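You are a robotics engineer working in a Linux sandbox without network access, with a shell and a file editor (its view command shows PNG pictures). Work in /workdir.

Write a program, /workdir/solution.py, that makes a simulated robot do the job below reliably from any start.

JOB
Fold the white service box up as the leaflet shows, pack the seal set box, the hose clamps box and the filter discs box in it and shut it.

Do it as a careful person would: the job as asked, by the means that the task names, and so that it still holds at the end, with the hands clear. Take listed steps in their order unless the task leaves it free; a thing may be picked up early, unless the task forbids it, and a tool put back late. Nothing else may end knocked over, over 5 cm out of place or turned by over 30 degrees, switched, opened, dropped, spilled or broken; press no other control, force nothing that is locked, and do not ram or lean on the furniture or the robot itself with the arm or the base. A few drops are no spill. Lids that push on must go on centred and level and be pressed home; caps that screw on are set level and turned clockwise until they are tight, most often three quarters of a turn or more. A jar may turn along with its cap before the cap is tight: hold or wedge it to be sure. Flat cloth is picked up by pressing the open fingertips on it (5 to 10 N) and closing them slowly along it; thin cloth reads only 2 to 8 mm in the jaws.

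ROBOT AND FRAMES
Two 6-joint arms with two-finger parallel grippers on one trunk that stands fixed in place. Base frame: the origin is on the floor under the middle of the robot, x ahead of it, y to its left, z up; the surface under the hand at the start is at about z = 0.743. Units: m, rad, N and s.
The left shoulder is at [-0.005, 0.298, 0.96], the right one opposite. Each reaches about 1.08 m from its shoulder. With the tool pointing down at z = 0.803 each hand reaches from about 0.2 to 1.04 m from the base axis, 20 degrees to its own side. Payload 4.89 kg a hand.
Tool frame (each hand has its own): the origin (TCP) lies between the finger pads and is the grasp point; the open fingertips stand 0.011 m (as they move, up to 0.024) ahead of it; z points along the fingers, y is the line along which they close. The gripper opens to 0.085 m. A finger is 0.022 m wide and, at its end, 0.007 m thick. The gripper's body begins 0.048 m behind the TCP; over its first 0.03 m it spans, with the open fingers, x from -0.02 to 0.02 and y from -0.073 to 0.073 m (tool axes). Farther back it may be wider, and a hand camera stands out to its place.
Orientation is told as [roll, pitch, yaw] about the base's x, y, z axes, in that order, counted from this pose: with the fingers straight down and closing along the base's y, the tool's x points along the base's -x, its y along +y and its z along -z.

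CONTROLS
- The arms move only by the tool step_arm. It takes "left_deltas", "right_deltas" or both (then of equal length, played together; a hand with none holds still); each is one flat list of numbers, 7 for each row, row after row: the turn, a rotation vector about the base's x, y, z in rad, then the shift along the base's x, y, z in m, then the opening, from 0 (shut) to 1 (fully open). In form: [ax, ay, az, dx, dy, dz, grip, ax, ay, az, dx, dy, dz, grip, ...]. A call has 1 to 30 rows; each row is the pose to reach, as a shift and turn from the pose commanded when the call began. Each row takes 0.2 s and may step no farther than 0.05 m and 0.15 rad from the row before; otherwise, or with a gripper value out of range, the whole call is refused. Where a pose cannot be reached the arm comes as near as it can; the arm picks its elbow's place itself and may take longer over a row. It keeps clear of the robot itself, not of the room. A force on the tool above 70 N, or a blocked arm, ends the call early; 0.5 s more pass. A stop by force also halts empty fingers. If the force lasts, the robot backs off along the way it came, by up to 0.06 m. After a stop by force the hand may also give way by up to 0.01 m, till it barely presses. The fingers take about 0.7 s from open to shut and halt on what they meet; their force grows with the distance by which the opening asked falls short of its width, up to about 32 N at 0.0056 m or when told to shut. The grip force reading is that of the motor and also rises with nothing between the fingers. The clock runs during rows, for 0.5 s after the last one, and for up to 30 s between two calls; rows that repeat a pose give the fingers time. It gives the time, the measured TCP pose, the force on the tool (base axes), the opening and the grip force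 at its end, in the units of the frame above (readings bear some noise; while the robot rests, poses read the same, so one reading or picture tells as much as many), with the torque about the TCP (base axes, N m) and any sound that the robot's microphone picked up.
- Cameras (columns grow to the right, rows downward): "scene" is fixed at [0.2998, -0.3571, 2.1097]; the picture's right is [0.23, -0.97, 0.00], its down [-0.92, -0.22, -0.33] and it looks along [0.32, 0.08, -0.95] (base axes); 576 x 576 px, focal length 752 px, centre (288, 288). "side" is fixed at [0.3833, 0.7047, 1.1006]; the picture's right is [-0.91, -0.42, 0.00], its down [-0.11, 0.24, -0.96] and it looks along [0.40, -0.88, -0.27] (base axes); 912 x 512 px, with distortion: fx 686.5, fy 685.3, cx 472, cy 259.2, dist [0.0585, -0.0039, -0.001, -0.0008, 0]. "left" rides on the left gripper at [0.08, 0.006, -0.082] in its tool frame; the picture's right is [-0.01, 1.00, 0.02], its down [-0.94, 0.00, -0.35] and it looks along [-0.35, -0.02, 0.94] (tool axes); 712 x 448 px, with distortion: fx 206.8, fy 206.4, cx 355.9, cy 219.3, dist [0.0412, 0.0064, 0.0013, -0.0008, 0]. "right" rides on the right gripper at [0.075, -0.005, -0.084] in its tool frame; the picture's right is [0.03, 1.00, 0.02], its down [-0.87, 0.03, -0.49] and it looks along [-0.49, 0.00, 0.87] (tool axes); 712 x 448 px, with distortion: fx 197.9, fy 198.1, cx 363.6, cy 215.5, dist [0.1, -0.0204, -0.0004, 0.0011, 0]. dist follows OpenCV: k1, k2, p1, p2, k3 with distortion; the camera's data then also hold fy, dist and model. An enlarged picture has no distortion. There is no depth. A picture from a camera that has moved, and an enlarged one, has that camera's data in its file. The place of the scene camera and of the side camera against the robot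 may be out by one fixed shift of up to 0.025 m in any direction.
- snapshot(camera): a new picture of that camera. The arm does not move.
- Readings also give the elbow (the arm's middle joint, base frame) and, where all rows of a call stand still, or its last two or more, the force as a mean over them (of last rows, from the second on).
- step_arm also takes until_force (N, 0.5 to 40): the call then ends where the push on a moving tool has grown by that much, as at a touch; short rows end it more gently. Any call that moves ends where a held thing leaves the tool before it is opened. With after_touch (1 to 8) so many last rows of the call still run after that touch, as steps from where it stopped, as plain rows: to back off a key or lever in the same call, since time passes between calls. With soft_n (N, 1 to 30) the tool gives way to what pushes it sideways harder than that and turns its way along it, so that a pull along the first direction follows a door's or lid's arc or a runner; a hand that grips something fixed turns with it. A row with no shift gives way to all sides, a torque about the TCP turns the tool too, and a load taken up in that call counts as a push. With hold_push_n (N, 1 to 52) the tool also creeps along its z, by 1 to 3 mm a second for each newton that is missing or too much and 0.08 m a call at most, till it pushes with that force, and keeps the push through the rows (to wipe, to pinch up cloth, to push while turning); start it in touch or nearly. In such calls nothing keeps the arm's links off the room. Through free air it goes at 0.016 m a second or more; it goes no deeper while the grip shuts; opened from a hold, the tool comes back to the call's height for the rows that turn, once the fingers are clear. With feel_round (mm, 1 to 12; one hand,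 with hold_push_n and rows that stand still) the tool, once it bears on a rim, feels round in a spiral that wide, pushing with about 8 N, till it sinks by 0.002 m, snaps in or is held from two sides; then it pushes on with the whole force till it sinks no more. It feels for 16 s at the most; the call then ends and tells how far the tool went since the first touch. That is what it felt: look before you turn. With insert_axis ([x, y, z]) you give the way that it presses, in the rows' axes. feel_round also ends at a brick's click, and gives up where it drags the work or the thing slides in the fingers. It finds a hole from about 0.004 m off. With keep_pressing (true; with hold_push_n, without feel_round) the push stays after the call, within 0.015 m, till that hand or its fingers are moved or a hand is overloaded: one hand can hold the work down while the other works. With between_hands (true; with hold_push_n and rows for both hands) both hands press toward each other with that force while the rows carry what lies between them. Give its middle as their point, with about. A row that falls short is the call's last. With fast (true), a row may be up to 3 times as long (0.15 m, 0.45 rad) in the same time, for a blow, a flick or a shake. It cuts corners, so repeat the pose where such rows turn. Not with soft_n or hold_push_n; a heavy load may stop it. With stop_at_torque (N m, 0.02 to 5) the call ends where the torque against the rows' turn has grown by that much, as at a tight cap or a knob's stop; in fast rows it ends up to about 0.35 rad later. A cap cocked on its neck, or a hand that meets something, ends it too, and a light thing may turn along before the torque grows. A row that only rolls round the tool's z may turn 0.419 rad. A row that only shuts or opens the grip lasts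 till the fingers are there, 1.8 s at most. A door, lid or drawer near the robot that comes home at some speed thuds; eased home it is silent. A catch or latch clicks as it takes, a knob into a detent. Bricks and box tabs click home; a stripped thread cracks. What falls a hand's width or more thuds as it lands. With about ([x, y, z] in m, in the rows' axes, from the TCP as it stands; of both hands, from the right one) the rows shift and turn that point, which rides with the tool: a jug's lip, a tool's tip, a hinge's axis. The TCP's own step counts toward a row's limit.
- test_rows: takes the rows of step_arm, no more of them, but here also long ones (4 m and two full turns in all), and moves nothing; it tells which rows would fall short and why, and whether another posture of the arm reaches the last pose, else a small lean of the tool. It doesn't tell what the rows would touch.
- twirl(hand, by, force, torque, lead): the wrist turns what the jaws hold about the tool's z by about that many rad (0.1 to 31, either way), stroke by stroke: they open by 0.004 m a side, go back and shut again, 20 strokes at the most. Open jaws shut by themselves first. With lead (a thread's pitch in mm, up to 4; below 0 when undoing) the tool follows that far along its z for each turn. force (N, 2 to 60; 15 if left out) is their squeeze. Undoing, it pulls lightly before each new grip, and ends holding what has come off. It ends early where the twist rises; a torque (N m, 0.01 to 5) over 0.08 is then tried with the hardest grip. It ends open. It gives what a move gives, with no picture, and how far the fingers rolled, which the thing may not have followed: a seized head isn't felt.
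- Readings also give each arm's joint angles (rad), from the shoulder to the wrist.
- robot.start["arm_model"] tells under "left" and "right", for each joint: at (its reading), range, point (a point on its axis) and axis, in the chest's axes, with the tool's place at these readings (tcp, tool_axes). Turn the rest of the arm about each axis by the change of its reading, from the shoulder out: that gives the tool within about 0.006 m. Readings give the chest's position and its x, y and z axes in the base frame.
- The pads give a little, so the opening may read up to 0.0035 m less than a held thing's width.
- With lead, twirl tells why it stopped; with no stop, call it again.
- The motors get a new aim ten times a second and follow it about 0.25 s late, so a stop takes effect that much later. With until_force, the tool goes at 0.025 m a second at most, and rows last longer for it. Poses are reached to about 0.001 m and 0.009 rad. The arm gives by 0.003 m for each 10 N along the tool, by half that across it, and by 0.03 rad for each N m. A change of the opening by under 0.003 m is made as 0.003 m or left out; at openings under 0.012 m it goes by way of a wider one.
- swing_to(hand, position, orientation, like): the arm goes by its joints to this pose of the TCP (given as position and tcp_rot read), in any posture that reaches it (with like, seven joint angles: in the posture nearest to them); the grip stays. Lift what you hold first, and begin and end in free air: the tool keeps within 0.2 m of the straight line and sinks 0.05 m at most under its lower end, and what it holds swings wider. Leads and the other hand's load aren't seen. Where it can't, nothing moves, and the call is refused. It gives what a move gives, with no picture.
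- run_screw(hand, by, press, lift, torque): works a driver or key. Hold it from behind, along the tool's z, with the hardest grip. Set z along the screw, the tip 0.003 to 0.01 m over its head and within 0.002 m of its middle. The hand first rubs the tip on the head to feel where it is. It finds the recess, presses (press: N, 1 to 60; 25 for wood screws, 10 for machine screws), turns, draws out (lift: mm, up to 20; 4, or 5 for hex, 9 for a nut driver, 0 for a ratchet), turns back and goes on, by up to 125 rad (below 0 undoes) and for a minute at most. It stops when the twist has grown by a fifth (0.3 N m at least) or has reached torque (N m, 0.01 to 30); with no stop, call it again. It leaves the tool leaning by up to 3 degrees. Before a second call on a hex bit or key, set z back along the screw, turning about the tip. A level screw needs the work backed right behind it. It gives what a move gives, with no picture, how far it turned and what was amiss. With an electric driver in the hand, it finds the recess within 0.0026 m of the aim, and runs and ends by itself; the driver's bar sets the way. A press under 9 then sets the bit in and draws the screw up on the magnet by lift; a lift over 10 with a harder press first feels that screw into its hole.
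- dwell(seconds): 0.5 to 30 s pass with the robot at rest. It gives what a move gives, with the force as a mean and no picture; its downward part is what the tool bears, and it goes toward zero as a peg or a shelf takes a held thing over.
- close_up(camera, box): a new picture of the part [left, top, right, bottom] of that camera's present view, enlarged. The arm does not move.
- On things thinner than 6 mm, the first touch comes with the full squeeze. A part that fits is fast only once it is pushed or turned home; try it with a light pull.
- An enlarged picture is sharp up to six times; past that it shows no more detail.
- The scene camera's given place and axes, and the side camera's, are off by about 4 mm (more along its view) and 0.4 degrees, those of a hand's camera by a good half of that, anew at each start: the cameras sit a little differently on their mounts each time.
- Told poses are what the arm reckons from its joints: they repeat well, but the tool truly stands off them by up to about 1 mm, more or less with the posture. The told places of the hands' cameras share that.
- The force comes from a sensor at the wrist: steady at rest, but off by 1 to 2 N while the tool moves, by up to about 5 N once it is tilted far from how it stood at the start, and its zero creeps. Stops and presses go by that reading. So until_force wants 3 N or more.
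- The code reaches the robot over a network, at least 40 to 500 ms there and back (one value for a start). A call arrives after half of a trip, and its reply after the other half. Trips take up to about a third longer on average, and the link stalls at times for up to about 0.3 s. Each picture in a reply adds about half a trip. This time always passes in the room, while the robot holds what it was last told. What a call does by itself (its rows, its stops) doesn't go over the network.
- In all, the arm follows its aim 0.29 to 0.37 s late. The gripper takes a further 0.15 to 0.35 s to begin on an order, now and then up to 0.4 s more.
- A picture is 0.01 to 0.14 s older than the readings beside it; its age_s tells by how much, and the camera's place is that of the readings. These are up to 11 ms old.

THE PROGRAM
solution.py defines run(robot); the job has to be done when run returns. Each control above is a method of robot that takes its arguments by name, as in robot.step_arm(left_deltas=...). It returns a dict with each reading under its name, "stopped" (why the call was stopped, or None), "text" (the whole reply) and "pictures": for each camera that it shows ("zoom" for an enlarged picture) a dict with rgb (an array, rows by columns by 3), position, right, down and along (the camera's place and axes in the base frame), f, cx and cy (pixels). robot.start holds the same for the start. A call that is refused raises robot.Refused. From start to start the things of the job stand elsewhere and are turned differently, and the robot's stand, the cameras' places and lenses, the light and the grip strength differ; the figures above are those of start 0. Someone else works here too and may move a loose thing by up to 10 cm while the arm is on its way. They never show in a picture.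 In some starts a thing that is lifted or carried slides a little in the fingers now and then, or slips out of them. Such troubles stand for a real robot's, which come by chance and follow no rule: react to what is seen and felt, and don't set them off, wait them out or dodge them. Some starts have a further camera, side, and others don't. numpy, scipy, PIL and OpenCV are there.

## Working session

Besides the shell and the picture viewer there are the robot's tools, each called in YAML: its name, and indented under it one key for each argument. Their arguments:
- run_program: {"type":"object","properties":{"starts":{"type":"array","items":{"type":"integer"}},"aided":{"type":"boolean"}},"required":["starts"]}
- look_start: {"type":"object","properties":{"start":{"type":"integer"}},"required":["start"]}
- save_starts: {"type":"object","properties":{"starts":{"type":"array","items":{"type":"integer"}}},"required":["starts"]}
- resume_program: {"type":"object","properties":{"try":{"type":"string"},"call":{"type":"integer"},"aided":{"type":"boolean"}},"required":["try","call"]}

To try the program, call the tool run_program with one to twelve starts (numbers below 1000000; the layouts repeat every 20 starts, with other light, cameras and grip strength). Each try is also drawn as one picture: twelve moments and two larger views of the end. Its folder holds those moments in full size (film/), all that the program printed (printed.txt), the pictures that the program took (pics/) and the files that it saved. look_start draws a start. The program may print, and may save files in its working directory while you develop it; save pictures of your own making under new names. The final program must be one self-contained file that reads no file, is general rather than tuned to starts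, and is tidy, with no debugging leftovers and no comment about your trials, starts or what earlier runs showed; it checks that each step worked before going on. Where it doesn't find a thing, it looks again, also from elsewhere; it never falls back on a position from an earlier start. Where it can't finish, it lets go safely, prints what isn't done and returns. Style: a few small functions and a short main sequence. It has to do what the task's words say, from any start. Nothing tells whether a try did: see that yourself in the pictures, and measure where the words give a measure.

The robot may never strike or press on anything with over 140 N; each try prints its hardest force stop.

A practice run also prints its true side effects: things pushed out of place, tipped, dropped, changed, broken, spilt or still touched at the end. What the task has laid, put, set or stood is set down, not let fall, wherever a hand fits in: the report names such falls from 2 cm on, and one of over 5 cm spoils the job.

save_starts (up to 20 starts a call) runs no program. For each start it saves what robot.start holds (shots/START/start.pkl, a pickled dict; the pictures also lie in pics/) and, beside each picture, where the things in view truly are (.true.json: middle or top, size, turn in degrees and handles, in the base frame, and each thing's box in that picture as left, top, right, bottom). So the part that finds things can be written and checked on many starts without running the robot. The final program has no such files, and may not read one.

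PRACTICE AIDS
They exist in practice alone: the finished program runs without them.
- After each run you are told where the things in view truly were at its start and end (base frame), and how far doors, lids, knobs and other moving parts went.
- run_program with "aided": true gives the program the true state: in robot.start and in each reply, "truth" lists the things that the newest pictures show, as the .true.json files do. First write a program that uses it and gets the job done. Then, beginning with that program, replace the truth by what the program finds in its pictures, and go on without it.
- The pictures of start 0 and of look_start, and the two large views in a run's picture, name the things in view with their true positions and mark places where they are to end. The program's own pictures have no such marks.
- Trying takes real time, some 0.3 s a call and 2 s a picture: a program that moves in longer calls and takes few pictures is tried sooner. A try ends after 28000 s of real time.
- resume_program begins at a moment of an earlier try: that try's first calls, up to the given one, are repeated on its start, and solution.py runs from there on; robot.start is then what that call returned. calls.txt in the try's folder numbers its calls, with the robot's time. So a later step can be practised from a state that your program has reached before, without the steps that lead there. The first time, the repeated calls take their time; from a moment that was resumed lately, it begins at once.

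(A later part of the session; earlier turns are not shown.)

```bash
cd /workdir; cat src/00* src/10_motion.py src/20_sight.py 2>/dev/null
```

```text
import re

import numpy as np
import cv2
from scipy import ndimage, optimize
from scipy.spatial.transform import Rotation

HANDS = ('left', 'right')
POINTING_DOWN = np.diag([-1.0, 1.0, -1.0])
X, Y, Z = np.eye(3)
FULL_GAP = 85.0
HALF_FINGER = 11.0
ARM_BASE = {'left': np.array([60, 420, 960]), 'right': np.array([60, -420, 960])}
TABLE_WIDTH = 1200
ROUGH_LEVEL = 743


class Failed(Exception):
    """A step that could not be done."""


def sin(degrees):
    return np.sin(np.radians(degrees))


def cos(degrees):
    return np.cos(np.radians(degrees))


def unit(vector):
    return np.asarray(vector, float) / np.linalg.norm(vector)


def turn(axis, degrees):
    return Rotation.from_rotvec(unit(axis) * np.radians(degrees)).as_matrix()


def finger_length(gap):
    """How far the fingertips stand ahead of the TCP at this opening."""
    return np.sqrt(57.5 ** 2 - (gap / 2 - 6) ** 2) - 33.2


class Pose:
    """A hand's pose in the base frame: the point between the fingertips, the tool's axes, the opening."""

    def __init__(self, tip, axes, gap):
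        self.tip, self.axes, self.gap = np.asarray(tip, float), axes, gap
        self.tcp = self.tip - axes[:, 2] * finger_length(gap)

    def shifted(self, by):
        return Pose(self.tip + by, self.axes, self.gap)

    def opened(self, gap):
        return Pose(self.tip, self.axes, gap)

    def jaws(self, gap):
        """The pose that only the jaws' moving leads to."""
        return Pose(self.tcp + self.axes[:, 2] * finger_length(gap), self.axes, gap)

    def way_to(self, goal, step):
        """Poses along the straight way to the goal, one for each row."""
        spin = Rotation.from_matrix(goal.axes @ self.axes.T).as_rotvec()
        angle = np.linalg.norm(spin)
        length = np.linalg.norm(goal.tip - self.tip) + abs(finger_length(goal.gap) - finger_length(self.gap))
        rows = int(np.ceil(max(1, length / step, angle / 0.13)))
        return [Pose(self.tip + (goal.tip - self.tip) * t, Rotation.from_rotvec(spin * t).as_matrix() @ self.axes,
                     self.gap + (goal.gap - self.gap) * t) for t in np.arange(1, rows + 1) / rows]


class Rig:
    """The robot, with its last reading and the poses that its hands were told."""

    def __init__(self, robot):
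        self.robot, self.reading, self.table, self.clicks = robot, robot.start, None, 0
        self.trim = {hand: np.zeros(6) for hand in HANDS}
        self.told = {hand: self.measured(hand) for hand in HANDS}

    def measured(self, hand):
        axes = Rotation.from_euler('xyz', self.reading[hand + '_tcp_rot']).as_matrix() @ POINTING_DOWN
        gap = float(np.clip(1000 * self.reading[hand + '_width'], 0, FULL_GAP))
        return Pose(1000 * np.array(self.reading[hand + '_position']) + axes[:, 2] * finger_length(gap), axes, gap)

    def force(self, hand):
        return np.array(self.reading.get(hand + '_mean force', self.reading[hand + '_ft_force']))

    def room(self, pose):
        """How far the right forearm stays clear of the ledge over the table's right end when its hand has this pose."""
        wrist = pose.tcp - 242 * pose.axes[:, 2]
        x, y, _ = wrist - ARM_BASE['right']
        aside = turn(Z, np.degrees(np.arctan2(y, x) - np.arcsin(134 / np.hypot(x, y)))) @ Y
        _, along, height = self.table.local(wrist - 127 * aside - 100 * unit(np.cross(pose.axes[:, 2], aside)))
        return max(along + TABLE_WIDTH - 215, height - 480)

    def rows(self, hand, poses):
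        start = self.told[hand]
        if hand == 'right' and self.table and min(map(self.room, poses)) < min(0, self.room(start) - 5):
            raise Failed('the right arm would come too near the wall')
        return [float(number) for pose in poses for number in (
            *Rotation.from_matrix(pose.axes @ start.axes.T).as_rotvec(),
            *(pose.tcp - start.tcp) / 1000, np.clip(pose.gap / FULL_GAP, 0, 1))]

    def follow(self, ways, **options):
        """Takes hands through their poses together, one for each row; tells whether an awaited touch ended that."""
        while any(ways.values()):
            self.reading = self.robot.step_arm(
                **{hand + '_deltas': self.rows(hand, way[:30]) for hand, way in ways.items()}, **options)
            text = self.reading['text']
            self.clicks += text.count('click')
            row = re.search(r'stopped in row (\d+)', text)
            done = int(row[1]) if row else 30
            self.told.update({hand: way[:done][-1] for hand, way in ways.items()})
            ways = {hand: way[done:] for hand, way in ways.items()}
            if self.reading['stopped'] or 'short by' in text:
                self.told = {hand: self.measured(hand).jaws(self.told[hand].gap) for hand in HANDS}
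                if self.reading['stopped'] and 'until_force' in options:
                    return True
                if 'left the tool' not in text:
                    raise Failed(self.reading['stopped'] or 'a pose is out of reach')
        return False

    def move(self, hand, *goals, step=40, **options):
        poses = [self.told[hand]]
        for goal in goals:
            poses += poses[-1].way_to(goal, step)
        return self.follow({hand: poses[1:]}, **options)

    def wait(self, seconds):
        self.reading = self.robot.dwell(seconds=seconds)


class Box:
    """The box's frame: origin on the table under the floor's middle, x away from the robot, y toward the lid."""

    def __init__(self, origin, heading):
        self.folds = {}
        self.place(origin, heading)

    def place(self, origin, heading):
        self.origin, self.heading = np.array(origin, float), heading
        to_lid = turn(Z, heading) @ Y
        away = np.cross(to_lid, Z) * np.sign(to_lid[1])
        self.axes = np.column_stack([away, to_lid, Z])
        self.lid_hand, self.front_hand = HANDS if to_lid[1] > 0 else HANDS[::-1]

    def world(self, points):
        return self.origin + np.asarray(points, float) @ self.axes.T

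    def local(self, points):
        return (np.asarray(points, float) - self.origin) @ self.axes

    def side_of(self, hand):
        """The direction in which this hand's arm lies."""
        return Y if hand == self.lid_hand else -Y

    def pose(self, tip, up=Z, camera=-X, gap=0):
        """The pose with the fingertips at tip, the wrist toward up and the hand's camera toward camera."""
        along, across = -self.axes @ unit(up), self.axes @ camera
        across = unit(across - along * (across @ along))
        return Pose(self.world(tip), np.column_stack([across, np.cross(along, across), along]), gap)


def leaning(toward, degrees):
    return Z * cos(degrees) + toward * sin(degrees)



def both_halves(*corners):
    return [*corners, *[(-x, y) for x, y in corners[::-1]]]


def cutting_plan():
    """Each panel's parent and its corners on the flat blank; its crease runs from the last corner to the first."""
    panels = {
        'floor': (None, both_halves((91.5, 76.5), (91.5, -76.5))),
        'front': ('floor', both_halves((92.5, -76.5), (92.5, -141.7))),
        'top': ('front', both_halves((88.5, -141.7), (88.5, -148.5))),
        'inner': ('top', both_halves((88.5, -148.5), (85.5, -210.5), (68, -210.5), (66, -213.5), (34, -213.5), (32, -210.5))),
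        'back': ('floor', both_halves((91.5, 76.5), (91.5, 141.5))),
        'lid': ('back', both_halves((87.5, 141.5), (87.5, 284))),
        'flap': ('lid', both_halves((82, 284), (70.5, 341)))}
    wing = [(87.5, 148.5), (98, 151), (110, 158.5), (122, 173), (133, 190), (143, 210), (143, 256.5), (87.5, 278)]
    ear = [(94, 73.5), (94, 133), (144, 133), (154, 113), (154, 73.5)]
    for side in (1, -1):
        panels['side', side] = 'floor', np.multiply([(91.5, -73.5), (156, -73.5), (156, 73.5), (91.5, 73.5)], (side, 1))
        panels['wing', side] = 'lid', np.multiply(wing, (side, 1))
        for end in (1, -1):
            panels['ear', side, end] = ('side', side), np.multiply(ear, (side, end))
    panels = {name: Panel(*panel) for name, panel in panels.items()}
    for child in panels.values():
        if child.parent:
            parent = panels[child.parent]
            cut = ~child.covers(parent.edge)
            parent.edge, parent.outward = parent.edge[cut], parent.outward[cut]
    return panels


class Panel:
    """A panel of the blank, with points along its cut edges."""

    def __init__(self, parent, corners):
        corners = np.column_stack([corners, np.full(len(corners), 1.5)])
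        self.parent, self.hinge = parent, corners[0]
        sense = np.sign(np.cross(corners[-1] - corners[0], corners.mean(0) - corners[0])[2])
        self.axis = unit(corners[-1] - corners[0]) * sense
        self.edge, self.outward = np.zeros((2, 0, 3))
        for a, b in zip(corners, corners[1:]):
            count = int(np.linalg.norm(b - a) / 5)
            self.edge = np.vstack([self.edge, np.linspace(a, b, count + 2)[1:-1]])
            self.outward = np.vstack([self.outward, np.tile(np.cross(Z, unit(b - a)) * sense, (count, 1))])
        self.area = cv2.dilate(cv2.fillPoly(np.zeros((800, 800), np.uint8), [np.int32(corners[:, :2] + 400.5)], 1), np.ones((5, 5)))

    def covers(self, points):
        columns, rows = np.clip(points[:, :2] + 400.5, 0, 799).astype(int).T
        return self.area[rows, columns] > 0


PANELS = cutting_plan()


def folded(folds):
    """For each panel, the turn and the shift that take it from the flat blank to its place."""
    places = {None: (np.eye(3), np.zeros(3))}
    for name, panel in PANELS.items():
        axes, shift = places[panel.parent]
        own = turn(panel.axis, folds.get(name, 0))
        places[name] = axes @ own, shift + axes @ (panel.hinge - own @ panel.hinge)
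    return places


def hand_spheres(pose, with_camera):
    """Spheres that wrap a hand: their middles and radii."""
    half = pose.gap / 2
    parts = [(0, 0, 115, 46), (0, 0, 170, 55), (0, 0, 250, 75)] + [(80, 0, 120, 35)] * with_camera
    for side in (1, -1):
        parts += [(0, side * (half + 4), 8, 17), (0, side * (half + 5), 30, 18),
                  (0, side * (0.8 * half + 20), 58, 26), (0, side * (0.3 * half + 40), 90, 32)]
    parts = np.array(parts)
    return pose.tip + (parts[:, :3] * [1, 1, -1]) @ pose.axes.T, parts[:, 3]


class View:
    """A picture with its camera, and the hands that stand in its way."""

    def __init__(self, rig, camera, picture):
        self.camera, self.picture = camera, picture
        self.logs = np.log(cv2.GaussianBlur(picture['rgb'].astype(np.float32), (0, 0), 0.7) + 12)
        self.position = 1000 * np.array(picture['position'], float)
        self.axes = np.column_stack([picture[name] for name in ('right', 'down', 'along')])
        self.correct(rig.trim.get(camera, np.zeros(6)))
        spheres = [hand_spheres(rig.measured(hand), hand != camera) for hand in HANDS]
        self.middles, self.radii = (np.concatenate(part) for part in zip(*spheres))

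    def correct(self, trim):
        """Shifts and turns the camera, in its own axes."""
        self.position = self.position + self.axes @ trim[:3]
        self.axes = self.axes @ Rotation.from_rotvec(trim[3:]).as_matrix()

    def pixels(self, points):
        picture, seen = self.picture, (points - self.position) @ self.axes
        x, y = np.moveaxis(seen[..., :2] / np.maximum(seen[..., 2:], 1), -1, 0)
        k1, k2, p1, p2, k3 = picture.get('dist', np.zeros(5))
        r = np.minimum(x * x + y * y, 4)
        bend = 1 + r * (k1 + r * (k2 + r * k3))
        x, y = x * bend + 2 * p1 * x * y + p2 * (r + 2 * x * x), y * bend + 2 * p2 * x * y + p1 * (r + 2 * y * y)
        return (np.where(r < 4, picture['cx'] + picture['f'] * x - 0.5, -9),
                picture['cy'] + picture.get('fy', picture['f']) * y - 0.5)

    def colours(self, points):
        """The logarithms of red, green and blue at these places; not a number where they are out of sight."""
        columns, rows = self.pixels(points)
        colours = np.stack([ndimage.map_coordinates(self.logs[..., k], [rows, columns], order=1, cval=np.nan)
                            for k in range(3)], -1)
        rays, middles = points - self.position, self.middles - self.position
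        lengths = np.linalg.norm(rays, axis=-1, keepdims=True)
        along = rays / lengths @ middles.T
        hidden = (along > 0) & (along < lengths + self.radii) & ((middles ** 2).sum(1) - along ** 2 < self.radii ** 2)
        colours[hidden.any(-1)] = np.nan
        return colours

    def paleness(self, points):
        return self.colours(points) @ [-0.4, 0, 1]


def edges_in_sight(view, box, folds, names=PANELS):
    """Points on these panels' cut edges that no panel hides, and the directions across them in the picture."""
    places, eye = folded(folds), box.local(view.position)
    points, across = [], []
    for name in names:
        panel, (axes, shift) = PANELS[name], places[name]
        own_eye = (eye - shift) @ axes
        edge = panel.edge + Z * 1.5 * np.sign(own_eye[2] - 1.5)
        normals = np.cross(np.cross(Z, panel.outward), own_eye - edge) * np.sign(own_eye[2] - 1.5)
        points.append(edge @ axes.T + shift)
        across.append(normals / np.linalg.norm(normals, axis=1, keepdims=True) @ axes.T)
    points, across = np.vstack(points), np.vstack(across)
    clear = np.ones(len(points), bool)
    for name, panel in PANELS.items():
        axes, shift = places[name]
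        starts, end = (points - shift) @ axes, (eye - shift) @ axes
        share = (1.5 - starts[:, 2]) / (end[2] - starts[:, 2] + 1e-9)
        clear &= ~((share > 0.002) & (share < 1) & panel.covers(starts + (end - starts) * share[:, None]))
    return box.world(points[clear]), across[clear] @ box.axes.T


def edge_strength(view, points, across, offsets):
    """How much the paleness falls across the edge points, at these offsets from them."""
    pixel = np.linalg.norm(points - view.position, axis=1)[:, None, None] / view.picture['f']
    places, half = points[:, None] + across[:, None] * offsets[:, None], across[:, None] * np.maximum(pixel * 1.2, 0.8)
    return view.paleness(places - half) - view.paleness(places + half)


def edge_equations(view, box, reach):
    """For each edge point found in the picture: how the box's and the camera's moving shift it, and its offset."""
    points, across = edges_in_sight(view, box, box.folds)
    offsets = np.linspace(-reach, reach, 41)
    strength = edge_strength(view, points, across, offsets)
    seen = np.isfinite(strength).all(1)
    points, across, strength = points[seen], across[seen], strength[seen]
    best = np.argmax(strength * (1 - 0.3 * (offsets / reach) ** 2), axis=1)
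    found = (strength.max(1) > 0.04) & (best > 0) & (best < 40)
    by_box = np.column_stack([across, np.cross(points - box.origin, across)[:, 2]])
    by_camera = -np.hstack([across @ view.axes, np.cross(points - view.position, across) @ view.axes])
    rows = np.hstack([by_box, *[by_camera * (view.camera == hand) for hand in HANDS]])
    return rows[found], offsets[best][found], len(points)


def align(rig, box, views, reaches=(10, 6, 3, 3), height=0.0, cameras=0.0):
    """Fits the box's place to the edges in the views; tells the share of the edge points in sight that agree."""
    freedom = np.array([30, 30, height, 0.2, *np.tile(np.repeat([0.3, 0.0005], 3), 2) * cameras])
    moved = np.zeros(16)
    for reach in reaches:
        rows, offsets, counts = zip(*[edge_equations(view, box, reach) for view in views])
        rows, offsets, change = np.vstack(rows) * freedom, np.concatenate(offsets), np.zeros(16)
        for _ in range(8):
            weighted = rows.T / (1 + ((offsets - rows @ change) * 4 / reach) ** 2) ** 2
            change = np.linalg.solve(weighted @ rows + np.eye(16), weighted @ offsets - moved)
        moved, step = moved + change, change * freedom
        box.place(box.origin + step[:3], box.heading + np.degrees(step[3]))
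        for hand, trim in zip(HANDS, step[4:].reshape(2, 6)):
            rig.trim[hand] = rig.trim[hand] + trim
            for view in views:
                view.correct(trim * (view.camera == hand))
    return np.sum(np.abs(offsets - rows @ change) < 1.5) / max(sum(counts), 40)


def level_grid(frame, xs, ys, z=0):
    return frame.world(np.stack(np.broadcast_arrays(xs[:, None], ys[None, :], z), -1))


def slopes_of(values):
    """The direction in which the values rise, nearly a unit long at any clear edge."""
    slopes = np.stack(np.gradient(ndimage.gaussian_filter(values, 0.8, radius=1)), -1)
    return slopes / (np.linalg.norm(slopes, axis=-1, keepdims=True) + 0.045)


def likeliest_blank(view, level, cell=6):
    """The place at which the flat blank's outline matches the picture best."""
    xs, ys = np.arange(-100, 1320, cell), np.arange(-760, 760, cell)
    slopes = np.float32(np.nan_to_num(slopes_of(view.paleness(level_grid(Box([0, 0, level], 0), xs, ys, 3)))))
    outline = [np.vstack([getattr(panel, part) for panel in PANELS.values()]) for part in ('edge', 'outward')]
    half, best = 354 // cell, (-np.inf,)
    for heading in range(-180, 180, 2):
        points, outward = (part @ turn(Z, heading).T for part in outline)
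        pattern = np.zeros((2 * half + 1, 2 * half + 1, 2), np.float32)
        np.add.at(pattern, tuple(np.rint(points[:, :2] / cell + half).astype(int).T), -outward[:, :2])
        _, score, _, (column, row) = cv2.minMaxLoc(cv2.matchTemplate(slopes, pattern, cv2.TM_CCORR))
        best = max(best, (score, xs[row + half], ys[column + half], heading))
    return Box([*best[1:3], level], best[3]), best[0] / len(outline[0])
```

```bash
cd /workdir; cat src/25_table.py src/30_hands.py src/35_survey.py
```

```text
def woodenness(view, box, points):
    """1 where these places have the hue of the table around the flat blank, 0 where they have the card's."""
    hue = lambda places: view.colours(places) @ [[1, 0], [-1, 1], [0, -1]]
    rim = np.vstack([panel.edge + panel.outward * 25 for panel in PANELS.values()])
    card = np.nanmedian(hue(box.world(rim * [0.4, 0.8, 2])), axis=0)
    around = hue(box.world(rim)) - card
    wood = np.nanmedian(around[around.sum(1) > np.nanpercentile(around.sum(1), 60)], axis=0)
    return (hue(points) - card) @ wood / (wood @ wood)


class Table(Box):
    """The table's frame, with its origin at the near left corner, and a map of the large things at its back."""

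    def __init__(self, corner, heading, box, views):
        super().__init__(corner, heading)
        grid = level_grid(self, np.arange(0, 700, 5), -np.arange(0, TABLE_WIDTH, 5))
        taken = (np.nanmax([woodenness(view, box, grid) for view in views], 0) < 0.45) & ~under_blank(box, grid)
        taken[:50] = False
        self.distances = 5 * ndimage.distance_transform_edt(~ndimage.binary_opening(taken, iterations=10)) - 10

    def free(self, points):
        """How far these points lie from the things at the back."""
        rows, columns, _ = (self.local(points) / [5, -5, 1]).T
        return ndimage.map_coordinates(self.distances, [rows, columns], order=0, mode='nearest')


def under_blank(box, grid):
    covered = np.any([panel.covers(box.local(grid.reshape(-1, 3))) for panel in PANELS.values()], 0)
    return ndimage.binary_dilation(covered.reshape(grid.shape[:2]), iterations=3)


def find_table(box, views):
    """The table, from its near edge and its left end; None where they don't show."""
    grid = level_grid(Box(box.origin, 0), np.arange(-800, 800, 4), np.arange(-1000, 1000, 4))
    blank = under_blank(box, grid)
    woods = [np.where(blank, np.nan, np.clip(woodenness(view, box, grid), 0.15, 1.6)) for view in views]
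    slopes = np.nan_to_num(np.nanmean([slopes_of(wood / 2) for wood in woods], 0))

    def lines(heading, offsets, span):
        """How much more wooden it gets across each of some parallel lines."""
        inward, along = turn(Z, heading).T[:2, :2]
        rows, columns = np.rint((offsets[:, None, None] * inward + span[:, None] * along) / 4 + [200, 250]).astype(int).T
        return (slopes[rows.clip(0, 399), columns.clip(0, 499)] @ inward).mean(0)

    def corner(heading):
        nears, lefts, span = np.arange(-370, 0, 3), np.arange(-850, -300, 3), np.arange(0, 520, 8)
        edge = lines(heading, nears, span) + 0.6 * np.abs(lines(heading, nears, -span))
        near = nears[edge.argmax()]
        end = lines(heading - 90, lefts, near + 10 + span * 0.6)
        return edge.max() * end.max(), heading, near, -lefts[end.argmax()]

    score, heading, near, left = max(map(corner, np.arange(-50, 50, 0.5)))
    print('table', round(score, 2), heading, near, left, 'other %.2f' % max(corner(h)[0] for h in np.arange(-50, 50, 0.5) if abs(h - heading) > 5))  #dbg
    return Table(box.origin + turn(Z, heading) @ [near, left, 0], heading, box, views) if score > 0.14 else None


def travel(rig, box, hand, goal, height=140):
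    """Up, across at this height over the table, and down to the goal."""
    level = box.origin[2] + height
    start, end = [pose.shifted(Z * max(0, level - pose.tip[2])) for pose in (rig.told[hand], goal)]
    way = [start, end, end, end, goal]
    if start.axes[:, 0] @ end.axes[:, 0] < -0.3:
        middle = Pose((start.tip + end.tip) / 2, POINTING_DOWN, goal.gap)
        way.insert(1, middle)
    rig.move(hand, *way)


def stand_by(rig, box, hand, height=140):
    own = box.side_of(hand)
    travel(rig, box, hand, box.pose(Y * 85 + own * 305 + Z * 220, leaning(own, 15)), height)


def look(rig, camera):
    return View(rig, camera, rig.robot.snapshot(camera=camera)['pictures'][camera])


def look_at(rig, box, hand, target, up, camera=-X, distance=200):
    travel(rig, box, hand, box.pose(target + up * distance, up, camera, FULL_GAP))
    return look(rig, hand)


def bear_on(rig, box, hand, touch, newtons, height=140):
    """Sets the fingers down at a pose and presses straight down."""
    travel(rig, box, hand, touch.shifted(Z * 10), height)
    free = rig.force(hand)
    rig.move(hand, touch.shifted(-Z * newtons / 5), step=3)
    for _ in range(4):
        spare = rig.force(hand) - free - Z * newtons
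        if np.abs(spare).max() < 4:
            return
        rig.move(hand, rig.told[hand].shifted(spare / [5, 5, 3]), step=2)


def on_card(box, hand, point, lean, camera=1):
    """The pose with an edge of the shut fingertips on a point and the hand leaning to its own side."""
    own = box.side_of(hand)
    return box.pose(point - leaning(own, lean + 90) * HALF_FINGER, leaning(own, lean), own * camera)


def hold(rig, box, hand, x, y, lean, newtons=32):
    """Pins the card to the table."""
    bear_on(rig, box, hand, on_card(box, hand, [x, y, 3], lean), newtons)


def find_blank(rig, views):
    """The flat blank's place that fits the hands' views best, and how well it does."""
    close = [view for view in views if view.camera in HANDS]
    guesses = [likeliest_blank(view, ROUGH_LEVEL)[0] for view in views]
    scores = [align(rig, box, close, (24, 16, 10, 6, 4), height=5) for box in guesses]
    print('blank', np.round(scores, 2).tolist())  #dbg
    return guesses[np.argmax(scores)]


def survey(rig):
    """Finds the blank and the table, and learns how the hands' cameras sit."""
    pictures = rig.robot.start['pictures']
    views = [View(rig, camera, pictures[camera]) for camera in ('scene', *HANDS)]
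    for shift in (0, 90, -90):
        box = find_blank(rig, views)
        room = Box(box.world([0, 55, 0]), 0)
        over_blank = lambda hand: [look_at(rig, room, hand, Y * shift / 3, Z, camera, 250) for camera in (Y, -X, -Y)]
        views = over_blank('left')
        views += [look_at(rig, room, 'left', np.array([-100, y + shift, 0]), Z, camera, 350)
                  for y, camera in ((350, Y), (420, -X))]
        views += over_blank('right')
        agreed = align(rig, box, views, (24, 16, 10, 6, 3, 3), height=15, cameras=1)
        print('agreed', agreed, box.origin, box.heading, {hand: (rig.trim[hand] * np.repeat([1, 57.3], 3)).round(2).tolist() for hand in HANDS})  #dbg
        table = find_table(box, views) if agreed > 0.55 else None
        if table:
            rig.table = table
            return box, views
        views = [views[-1], look(rig, 'scene')]
        stand_by(rig, room, 'right', 300)
    raise Failed('the flat box or the edges of the table were not found')


def spare_room(rig, box):
    """The least room that the arms have to spare while they fold the blank at this place."""
    wrists = {box.lid_hand: both_halves((190, 125), (164, 342), (0, 500)),
              box.front_hand: both_halves((190, -125), (0, -290), (0, 100))}
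    flat = lambda points: box.world(np.column_stack([points, np.zeros(len(points))]))
    reaches = np.concatenate([np.hypot(*(flat(wrists[hand]) - ARM_BASE[hand]).T[:2]) for hand in HANDS])
    return min(*reaches - 280, *900 - reaches, *[rig.room(box.pose([x, y, 0])) for x, y in wrists['right']],
               *rig.table.free(flat([(215, y) for y in range(-170, 330, 50)])),
               *-rig.table.local(flat([(0, -240), (0, 370)]))[:, 1])


def slide_blank(rig, box, goal):
    """Drags the flat blank to a place under two hands, which also feel the table's height."""
    for hand, y in ((box.front_hand, -50), (box.lid_hand, 200)):
        hold(rig, box, hand, 0, y, 20, 12)
    level = np.mean([rig.measured(hand).tip[2] for hand in HANDS]) - HALF_FINGER * sin(20) - 3
    print('level', level, [rig.measured(hand).tip[2] for hand in HANDS])  #dbg
    shift, angle = (goal.origin - box.origin) * [1, 1, 0], (goal.heading - box.heading + 180) % 360 - 180

    def carried(pose, share):
        spin = turn(Z, angle * min(1, 1.5 * share))
        return Pose(box.origin + shift * share + spin @ (pose.tip - box.origin), spin @ pose.axes, 0)

    rig.follow({hand: [carried(rig.told[hand], share) for share in np.linspace(0, 1, 30)] for hand in HANDS})
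    rep(rig, 'slid', box)  #dbg
    rig.follow({hand: [rig.told[hand].shifted(Z * z) for z in (4, 8, 20, 50)] for hand in HANDS})
    box.place([*goal.origin[:2], level], goal.heading)


def make_room(rig, box):
    heading = rig.table.heading + 180 * (cos(box.heading - rig.table.heading) < 0)
    places = [Box(rig.table.world([x, y, 0]), heading) for x in (120, 180, 200, 220) for y in range(-650, -250, 10)]
    goal = max(places, key=lambda place: spare_room(rig, place))
    print('goal', rig.table.local(goal.origin), goal.origin, spare_room(rig, goal))  #dbg
    slide_blank(rig, box, goal)
```

```bash
cd /workdir; cat src/40_fold.py src/60_shut.py; cat dev/aid.py dev/t.py; cat d.sh p.sh
```

```text
class Crease:
    """A level crease, and the card that lies outward of it."""

    def __init__(self, hinge, outward, length):
        self.hinge, self.outward, self.length = np.array(hinge, float), outward, length

    def point(self, degrees, radius, below=1.5):
        """A point on the card's underside when it is folded by so much."""
        return self.hinge + leaning(self.outward, 90 - degrees) * radius + leaning(self.outward, 180 - degrees) * below


FRONT = Crease([0, -76.5, 1.5], -Y, 133.5)
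WALL_TOP = Crease([0, -76.5, 66.7], -Y, 68.3)
INNER = Crease([0, -69.7, 66.7], -Y, 61.5)
BACK = Crease([0, 76.5, 1.5], Y, 264.5)
FLOOR = Crease([0, 76.5, 1.5], -Y, 153)
LID = Crease([0, 76.5, 66.5], Y, 142.5)
FLAP = Crease([0, 284, 1.5], Y, 57)


class Edge:
    """The shut fingers, set on the table beside a flat panel's edge, which they lift by friction."""

    def __init__(self, rig, box, hand, crease, up, camera):
        self.rig, self.box, self.hand, self.crease, self.up, self.camera = rig, box, hand, crease, up, camera
        self.bite = 1.5
        travel(rig, box, hand, self.finger(crease.point(0, crease.length + 6, -8)))
        self.free = rig.force(hand)
        for depth in (3.5, 5.5):
            rig.move(hand, self.finger(crease.point(0, crease.length + 6, depth)), step=3)
            if self.felt()[2] > 3:
                break
        self.depth = depth - max(0, self.felt()[2] - 3) / 3

    def felt(self):
        return (self.rig.force(self.hand) - self.free) @ self.box.axes

    def finger(self, point, lean=0):
        """The pose with the fingertips' inward edge at the point and the hand leaning outward."""
        tilt = turn(np.cross(Z, self.crease.outward), lean)
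        return self.box.pose(point + tilt @ self.crease.outward * HALF_FINGER, tilt @ self.up, tilt @ self.camera)

    def press(self):
        crease = self.crease
        against = lambda: self.finger(crease.point(0, crease.length - self.bite, self.depth))
        self.rig.move(self.hand, self.finger(crease.point(0, crease.length + 6, self.depth)), against(), step=4)
        for _ in range(4):
            missing = 8.5 - self.felt() @ crease.outward
            if missing < 1.5:
                break
            self.bite += min(2.5, missing / 3)
            self.rig.move(self.hand, against())
        print('   push', round(1.5 - self.depth, 1), round(self.bite, 1), self.felt())  #dbg

    def arc(self, degrees):
        bite = np.interp(degrees, [0, 30, 80], [self.bite, self.bite + 2, 13])
        depth = np.interp(degrees, [30, 80], [self.depth, 1.5])
        return self.finger(self.crease.point(degrees, self.crease.length - bite, depth))

    def loosen(self, degrees):
        """A first short lift, after which the edge stays off the table; then presses against it anew."""
        self.press()
        self.rig.move(self.hand, *map(self.arc, np.linspace(1, degrees, 18)))
        rep(self.rig, 'first', self.box)  #dbg
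        self.rig.move(self.hand, self.finger(self.crease.point(degrees, self.crease.length + 8)),
                      self.finger(self.crease.point(3, self.crease.length + 10)), step=12)
        self.press()


def fold_over(rig, box, hand, crease, angle, up, camera):
    """Lifts a flat panel and bends it past its place, to which it springs back."""
    edge = Edge(rig, box, hand, crease, up, camera)
    edge.loosen(24)
    rig.move(hand, *map(edge.arc, np.linspace(4, angle, 30)))
    rep(rig, 'end', box)  #dbg
    rig.wait(5)
    rig.move(hand, *map(edge.arc, np.linspace(angle, 55, 10)))


def fold_side(rig, box, side):
    hold(rig, box, box.lid_hand, -side * 22, 35, 35)
    fold_over(rig, box, box.front_hand, Crease([side * 91.5, -15, 1.5], X * side, 64.5), 155, leaning(-Y, 20), -X)


def fold_ear(rig, box, side, end):
    hand, angle = (box.lid_hand, 157) if end > 0 else (box.front_hand, 143)
    hinge = np.array([side * 91.5, end * 73.5, 13])
    behind = lambda degrees: X * side * cos(degrees) + Y * end * sin(degrees)

    def at(degrees, off=1.5):
        facing = behind(np.clip(degrees, 30, 140))
        tip = hinge + behind(degrees + 90) * 46 + behind(degrees) * off + leaning(facing, 105) * HALF_FINGER
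        return box.pose(tip, leaning(facing, 15), facing)

    travel(rig, box, hand, at(-35, 8), 100)
    rig.move(hand, *map(at, np.linspace(-35, angle, 28)))
    rep(rig, 'end', box)  #dbg
    rig.wait(4)
    rig.move(hand, *map(at, np.linspace(angle, 65, 10)))


def square_up(rig, box, hand, side):
    """Nudges a side wall upright."""
    own = box.side_of(hand)
    at = lambda x: box.pose(X * side * (x + HALF_FINGER) + own * 20 + Z * 45, leaning(own, 20))
    travel(rig, box, hand, at(118), 100)
    rig.move(hand, at(91.5), at(91.5), at(91.5), at(105), step=8)


def raise_front(rig, box):
    """Stands the front wall up and creases it at its top."""
    hand = box.front_hand
    edge = Edge(rig, box, hand, FRONT, Z, -Y)
    edge.loosen(32)
    radius = lambda a: np.interp(a, [0, 15, 45, 75], [133.5 - edge.bite, 131.5 - edge.bite, 128 - edge.bite, 88])
    rig.move(hand, *[edge.finger(FRONT.point(a, radius(a)), np.interp(a, [5, 65, 90], [0, 30, 15]))
                     for a in np.linspace(2, 91, 40)])
    rep(rig, 'up', box)  #dbg
    rig.move(hand, *[edge.finger(WALL_TOP.point(a, 23), np.interp(a, [90, 160, 190], [15, 0, -10]))
                     for a in np.linspace(95, 188, 14)])
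    rep(rig, 'top', box)  #dbg
    rig.wait(4)
    rig.move(hand, edge.finger([0, -75, 100]), edge.finger([0, -160, 100], 10), step=8)


def straddle(box, outer, inner):
    """The pose with one fingertip at each of these points, across the front wall."""
    across = inner - outer
    return box.pose((outer + inner) / 2, np.cross(X, across), -X, np.linalg.norm(across))


def roll_over(rig, box):
    """Rolls the inner wall over the ears between the fingers, and presses its tabs into their slots."""
    hand, level, outer = box.front_hand, INNER.point(180, 56), np.array([0, -78.5, 14])
    way = []
    for back in np.linspace(80, 0, 24):
        tip = FRONT.hinge + turn(X, back) @ (INNER.point(180, 56 + back / 6) - FRONT.hinge)
        way.append(straddle(box, tip - turn(X, -back / 5) @ (level - outer), tip))
    travel(rig, box, hand, way[0], 160)
    rig.move(hand, *way, step=8)
    rep(rig, 'level', box)  #dbg
    rig.move(hand, *[straddle(box, outer, INNER.point(a, 56)) for a in np.linspace(183, 250, 23)])
    rep(rig, '250', box)  #dbg
    rig.move(hand, straddle(box, outer + Z, outer + Z + Y * 10), step=1.5)
    rig.move(hand, rig.told[hand].opened(0))
    rep(rig, 'shut %s' % rig.measured(hand).gap, box)  #dbg
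    rig.wait(4)
    rep(rig, 'later %s' % rig.measured(hand).gap, box)  #dbg
    closed = rig.measured(hand).gap < 13
    rig.move(hand, rig.told[hand].jaws(50))
    if closed:
        bear_on(rig, box, hand, box.pose([0, -72, 68], Z, -Y), 28, 100)
    rep(rig, 'pressed', box)  #dbg


def raise_back(rig, box):
    """Stands the back wall up by the flap's far edge, and lets it spring back."""
    hand = box.lid_hand
    edge = Edge(rig, box, hand, BACK, Z, Y)
    edge.loosen(28)

    def at(degrees):
        lean = np.interp(degrees, [5, 22, 60, 97], [0, 35, 35, 20])
        radius = BACK.length - np.interp(degrees, [4, 14, 30], [edge.bite, edge.bite + 3, 17])
        return edge.finger(BACK.point(degrees, radius) - leaning(Y, lean) * 9, lean)

    rig.move(hand, *map(at, np.linspace(4, 30, 25)))
    rep(rig, '30', box)  #dbg
    rig.move(hand, *map(at, np.linspace(33, 98, 20)))
    rep(rig, 'up', box)  #dbg
    rig.move(hand, *map(at, np.linspace(98, 25, 22)), edge.finger(BACK.point(22, 285), 20))


def on_lid(box, degrees):
    return on_card(box, box.front_hand, BACK.point(degrees, 105, -1.5), 30, -1)


def lay_lid_down(rig, box):
    """Pins the lid to the table, which tips the tray up."""
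    travel(rig, box, box.front_hand, on_lid(box, 65), 200)
    rig.move(box.front_hand, *[on_lid(box, a) for a in np.linspace(65, 6, 20)])
    bear_on(rig, box, box.front_hand, on_lid(box, 0), 32, 0)


def fold_wing(rig, box, side):
    fold_over(rig, box, box.lid_hand, Crease([side * 87.5, 230, 1.5], X * side, 55.5), 161, leaning(Y, 25), -X)


def fold_flap(rig, box):
    fold_over(rig, box, box.lid_hand, FLAP, 108, Z, Y)


def set_tray_down(rig, box):
    on_floor = lambda degrees: box.pose(FLOOR.point(degrees, 45, -3), leaning(Y, 10), Y)
    rig.move(box.front_hand, *[on_lid(box, a) for a in np.linspace(0, 50, 12)])
    travel(rig, box, box.front_hand, on_floor(60), 110)
    rig.move(box.front_hand, *map(on_floor, np.linspace(60, 0, 20)))


def on_rim(box, lean, depth=0):
    """The pose with the shut fingertips on the front wall's outer edge."""
    return box.pose([0, -78, 68.2 - depth], leaning(-Y, lean), -Y)


def behind(box, point):
    """The pose with the shut fingers' forward edge at a point of the lid's outside."""
    return box.pose(point + leaning(Y, 135) * HALF_FINGER, leaning(Y, 45), Y)


def on_hinge(box, slope, radius, depth=0):
    """The pose with the shut fingertips flat on the lid when it stands open by this slope."""
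    return box.pose(LID.point(180 - slope, radius) - Z * depth, leaning(Y, min(slope, 45)), Y)


def on_flap(box, slope, fold, radius=42):
    """The pose with the shut fingers' edge on the flap's outside."""
    flap = Crease(LID.point(180 - slope, LID.length, 0), -Y, FLAP.length)
    point = flap.point(slope - fold, radius, -1.5)
    return box.pose(point + leaning(-Y, 115) * HALF_FINGER, leaning(-Y, 25), -Y)


def swing_lid(rig, box):
    """Swings the lid over the tray, which the other hand holds, and pins it at its hinge."""
    hand, other = box.lid_hand, box.front_hand
    bear_on(rig, box, other, on_rim(box, 10), 20)
    travel(rig, box, hand, behind(box, BACK.point(12, 240)), 230)
    rig.move(hand, *[behind(box, BACK.point(a, np.interp(a, [40, 55, 80], [190, 145, 100]))) for a in np.linspace(14, 91, 26)])
    rep(rig, 'up', box)  #dbg
    rig.move(other, *[on_rim(box, *values) for values in np.linspace([10, 6], [42, 3], 10)])
    rig.move(hand, *[behind(box, LID.point(a, 38)) for a in np.linspace(92, 135, 12)])
    rep(rig, '135', box)  #dbg
    rig.move(hand, *[on_hinge(box, *values) for values in np.linspace([45, 27], [30, 12], 10)],
             on_hinge(box, 30, 6, 3), on_hinge(box, 30, 6, 8), step=2)
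    rep(rig, 'pinned', box)  #dbg


def tuck_flap(rig, box):
    hand, other = box.front_hand, box.lid_hand
    away = lambda *by: rig.told[hand].shifted(box.axes @ by)
    rig.move(hand, away(0, -12, 8), box.pose([0, -133, 80], leaning(-Y, 35), -Y), on_flap(box, 30, 30, 85), on_flap(box, 30, 30), step=15)
    rig.move(hand, *[on_flap(box, 30, fold, np.interp(fold, [55, 110], [48, 40])) for fold in np.linspace(34, 110, 19)])
    rep(rig, 'tuck', box)  #dbg
    slopes = np.linspace(29, 12, 18)
    rig.follow({other: [on_hinge(box, slope, 6, 8) for slope in slopes],
                hand: [on_flap(box, slope, np.interp(slope, [12, 20], [100, 110]), np.interp(slope, [12, 22], [17, 40]))
                       for slope in slopes]})
    rep(rig, 'in', box)  #dbg
    rig.move(hand, away(0, -15, 5), away(0, -15, 50), step=12)


def press_lid(rig, box):
    hand, other = box.front_hand, box.lid_hand
    over = lambda z: box.pose([0, -50, z], leaning(-Y, 15), -Y)
    rig.move(hand, over(135), over(100), step=12)
    rig.move(hand, over(64), step=3)
    rep(rig, 'down', box)  #dbg
    rig.move(other, rig.told[other].shifted(Z * 60), step=8)
    rig.wait(6)
    rig.move(hand, over(135), step=4)

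# ---- practice aids
np.set_printoptions(precision=1, suppress=True, linewidth=170)
LAST={}; TRUTH={}; FRESH={}; LOG=[]; RIG=[]; TAG={}
import warnings,pickle; warnings.simplefilter('ignore')
class Spy:
    def __init__(s,robot): s._r=robot; s.start=robot.start; s.Refused=robot.Refused; s._note(robot.start); s.n=0
    def _note(s,r):
        tr=r.get('truth')
        if tr:
            FRESH.clear()
            for t in tr: FRESH[t['name'].replace('white service box','B')]=t
            TRUTH.update(FRESH)
    def __getattr__(s,k):
        f=getattr(s._r,k)
        def g(**kw):
            r=f(**kw); s._note(r); s.n+=1
            if k=='snapshot' and LOG is not None: LOG.append(dict(n=s.n,reply={a:b for a,b in {**RIG[0].reading,**r}.items() if a not in('text','truth','arm_model')},truth=dict(TRUTH),fresh=list(FRESH),trim={h:v.copy() for h,v in RIG[0].trim.items()},table=RIG[0].table and (RIG[0].table.origin,RIG[0].table.heading),tag=dict(TAG)))
            for l in r['text'].split('\n'):
                if k in('step_arm','dwell') and not l.startswith(('clock','left_','right_','chest','hardest press','stops so far')) and 'joints allow' not in l and 'changed by as much' not in l: print('   !',s.n,l[:170])
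            if 'leant' in r['text'] and r.get('stopped'): raise RuntimeError('leant')
            return r
        return g
SH={'left side':'sL','right side':'sR','left front ear':'efL','right front ear':'efR','left back ear':'ebL','right back ear':'ebR','front wall':'fw','wall top':'wt','inner wall':'iw','back wall':'bw','lid':'lid','left lid wing':'wL','right lid wing':'wR','lid flap':'flap'}
def rep(rig,tag,box=None,look=False):
    if look:
        seen={}
        for c in (('scene','left','right') if look is True else look):
            rig.robot.snapshot(camera=c); seen.update(FRESH)
        FRESH.update(seen)
    M=np.eye(3) if box is None else box.axes
    b=FRESH.get('B'); now={v:round(FRESH['B '+k]['now']) for k,v in SH.items() if 'B '+k in FRESH}
    if b: now['B']=(b['centre'],b['yaw'],b['tilt'])
    print('[%d] %s t=%.0f'%(rig.robot.n,tag,rig.reading['clock']),'FL',rig.force('left')@M,'FR',rig.force('right')@M,' '.join('%s=%s'%(v,n) for v,n in now.items() if LAST.get(v,0)!=n)); LAST.update(now)
PIV={'B':(0,0),'B left side':(-91.5,0),'B right side':(91.5,0),'B front wall':(0,-76.5),'B back wall':(0,76.5)}
def true_box(rig,z=None):
    rig.robot.snapshot(camera='scene'); T=dict(FRESH)
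    piv=dict(PIV)
    flat=lambda n: n in T and abs(T[n]['now'])<3
    if flat('B back wall'):
        piv['B lid']=(0,141.5)
        if flat('B lid'): piv.update({'B lid flap':(0,284),'B left lid wing':(-87.5,212.7),'B right lid wing':(87.5,212.7)})
    if flat('B front wall'): piv['B wall top']=(0,-141.7)
    ks=[k for k in piv if k in T]
    a=np.array([piv[k] for k in ks],float); b=np.array([T[k].get('pivot',T[k]['centre']) for k in ks])*1000
    za=(a-a.mean(0))@[1,1j]; zb=(b-b.mean(0))[:,:2]@[1,1j]; h=np.degrees(np.angle(np.sum(zb*za.conj())))
    o=b.mean(0)-turn(Z,h)@[*a.mean(0),1.5]
    if z is not None: o[2]=z
    return Box(o,h)
def zoom(rig,cam,P,half,pics={}):
    if cam not in pics or cam in HANDS:
        pics[cam]=rig.robot.snapshot(camera=cam)['pictures'][cam]
    c=pics[cam]; d=np.array(P)/1000-c['position']; z=d@c['along']
    u=c['cx']+c['f']*(d@c['right'])/z; v=c['cy']+c['f']*(d@c['down'])/z; r=half/1000*c['f']/z
    H,W=c['rgb'].shape[:2]; k=W/H
    try: return rig.robot.close_up(camera=cam,box=[int(max(0,u-r*k)),int(max(0,v-r)),int(min(W,u+r*k)),int(min(H,v+r))])
    except Exception as e: print('zoom',e)
def fk(rig,hand):
    m=rig.robot.start['arm_model'][hand]; q=rig.reading[hand+'_joint angles']; R=np.eye(3); t=np.zeros(3); out=[]
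    for p,a,q0,q1 in zip(m['point'],m['axis'],m['at'],q):
        p=np.array(p); out.append(R@p+t); r=Rotation.from_rotvec(np.array(a)*(q1-q0)).as_matrix(); t=t+R@(p-r@p); R=R@r
    return 1000*(np.array(out+[R@m['tcp']+t])+[0,0,.96])
def run(robot):
    RIG[:]=[Rig(Spy(robot))]
    try: trial(RIG[0])
    except Exception:
        import traceback; print(traceback.format_exc()[-900:])
    pickle.dump(LOG,open('log.pkl','wb'))
    print(' '*2600)
def names(box):
    m=1 if box.lid_hand=='left' else -1; N={'front wall':'front','wall top':'top','inner wall':'inner','back wall':'back','lid':'lid','lid flap':'flap'}
    for w,s in (('left',-m),('right',m)): N.update({w+' side':('side',s),w+' lid wing':('wing',s),w+' front ear':('ear',s,-1),w+' back ear':('ear',s,1)})
    return N
def cheat(rig,box,tag):
    T=TRUTH; tilt=T['B']['tilt']
    box.folds={v:T['B '+k]['now'] for k,v in names(box).items() if 'B '+k in T}; box.folds['floor']=tilt
    P=folded(box.folds); a=[];b=[]
    for k,v in names(box).items():
        if 'B '+k in FRESH:
            h={'front':(0,-76.5),'top':(0,-141.7),'inner':(0,-148),'back':(0,76.5),'lid':(0,141.5),'flap':(0,284.3)}.get(v) or (v[1]*{'side':91.5,'wing':87.3,'ear':124.5}[v[0]],{'side':0,'wing':213}.get(v[0],73.5*v[-1]))
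            a.append(P[v][0]@[*h,1.5]+P[v][1]); b.append(np.array(T['B '+k]['pivot'])*1000)
    a=box.world(a); b=np.array(b); za=(a-a.mean(0))[:,:2]@[1,1j]; zb=(b-b.mean(0))[:,:2]@[1,1j]; h=np.degrees(np.angle(np.sum(zb*za.conj())))
    t=Box(b.mean(0)+turn(Z,h)@(box.origin-a.mean(0)),box.heading+h); t.folds=dict(box.folds)
    LOG[-1]['true']=(t.origin.copy(),t.heading,t.folds); LOG[-1]['tag']=tag
    return t
def inspect(rig,box,hand,tag,y=0):
    view=look_at(rig,box,hand,Y*y,leaning(box.side_of(hand),20))
    t=cheat(rig,box,tag); was=box.local(t.origin),round(t.heading-box.heading,1)
    q=align(rig,box,[view]); rep(rig,'%s moved %s %s; fit %.2f err %s %.1f'%(tag,*was,q,t.local(box.origin),box.heading-t.heading),box)
    if np.abs(t.local(box.origin)[:2]).max()>2: box.place([*t.origin[:2],box.origin[2]],t.heading)
def trial(rig):
    box,views=survey(rig); L,F=box.lid_hand,box.front_hand
    old=Box(box.origin,box.heading)
    make_room(rig,box)
    old.origin[2]=box.origin[2]; align(rig,old,views,(4,3,3,3),cameras=3)
    stand_by(rig,box,L); inspect(rig,box,F,'flat')
    for side in (1,-1):
        fold_side(rig,box,side); inspect(rig,box,F,'side')
    for side in (1,-1):
        fold_ear(rig,box,side,-1)
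    inspect(rig,box,F,'ears'); stand_by(rig,box,L); hold(rig,box,F,0,-10,25)
    for side in (1,-1):
        fold_ear(rig,box,side,1); square_up(rig,box,L,side)
    inspect(rig,box,L,'back ears'); stand_by(rig,box,F); hold(rig,box,L,0,30,25); inspect(rig,box,F,'held')
    raise_front(rig,box); inspect(rig,box,F,'front',-40)
    roll_over(rig,box); inspect(rig,box,F,'tray')
    stand_by(rig,box,L); bear_on(rig,box,F,box.pose([0,0,3],leaning(-Y,10),-X),30); inspect(rig,box,L,'held',150)
    raise_back(rig,box); inspect(rig,box,L,'back',150); stand_by(rig,box,L)
    lay_lid_down(rig,box); inspect(rig,box,L,'laid',250)
    for side in (1,-1): fold_wing(rig,box,side)
    fold_flap(rig,box); inspect(rig,box,L,'wings',250); stand_by(rig,box,L)
    set_tray_down(rig,box); inspect(rig,box,F,'ready')
#!/bin/bash
cd /workdir; cat src/[0-8]*.py dev/aid.py dev/t.py > solution.py
#!/bin/bash
cd /workdir; d=$(./last.sh $1); echo $d $(tail -1 $d/calls.txt); grep -v '^ *$' $d/printed.txt
rm -f my/a.png; ls $d/pics/*zoom.png >/dev/null 2>&1 && python3 my/mont.py my/a.png 3 520 $(ls $d/pics/*zoom.png | tail -6)
```

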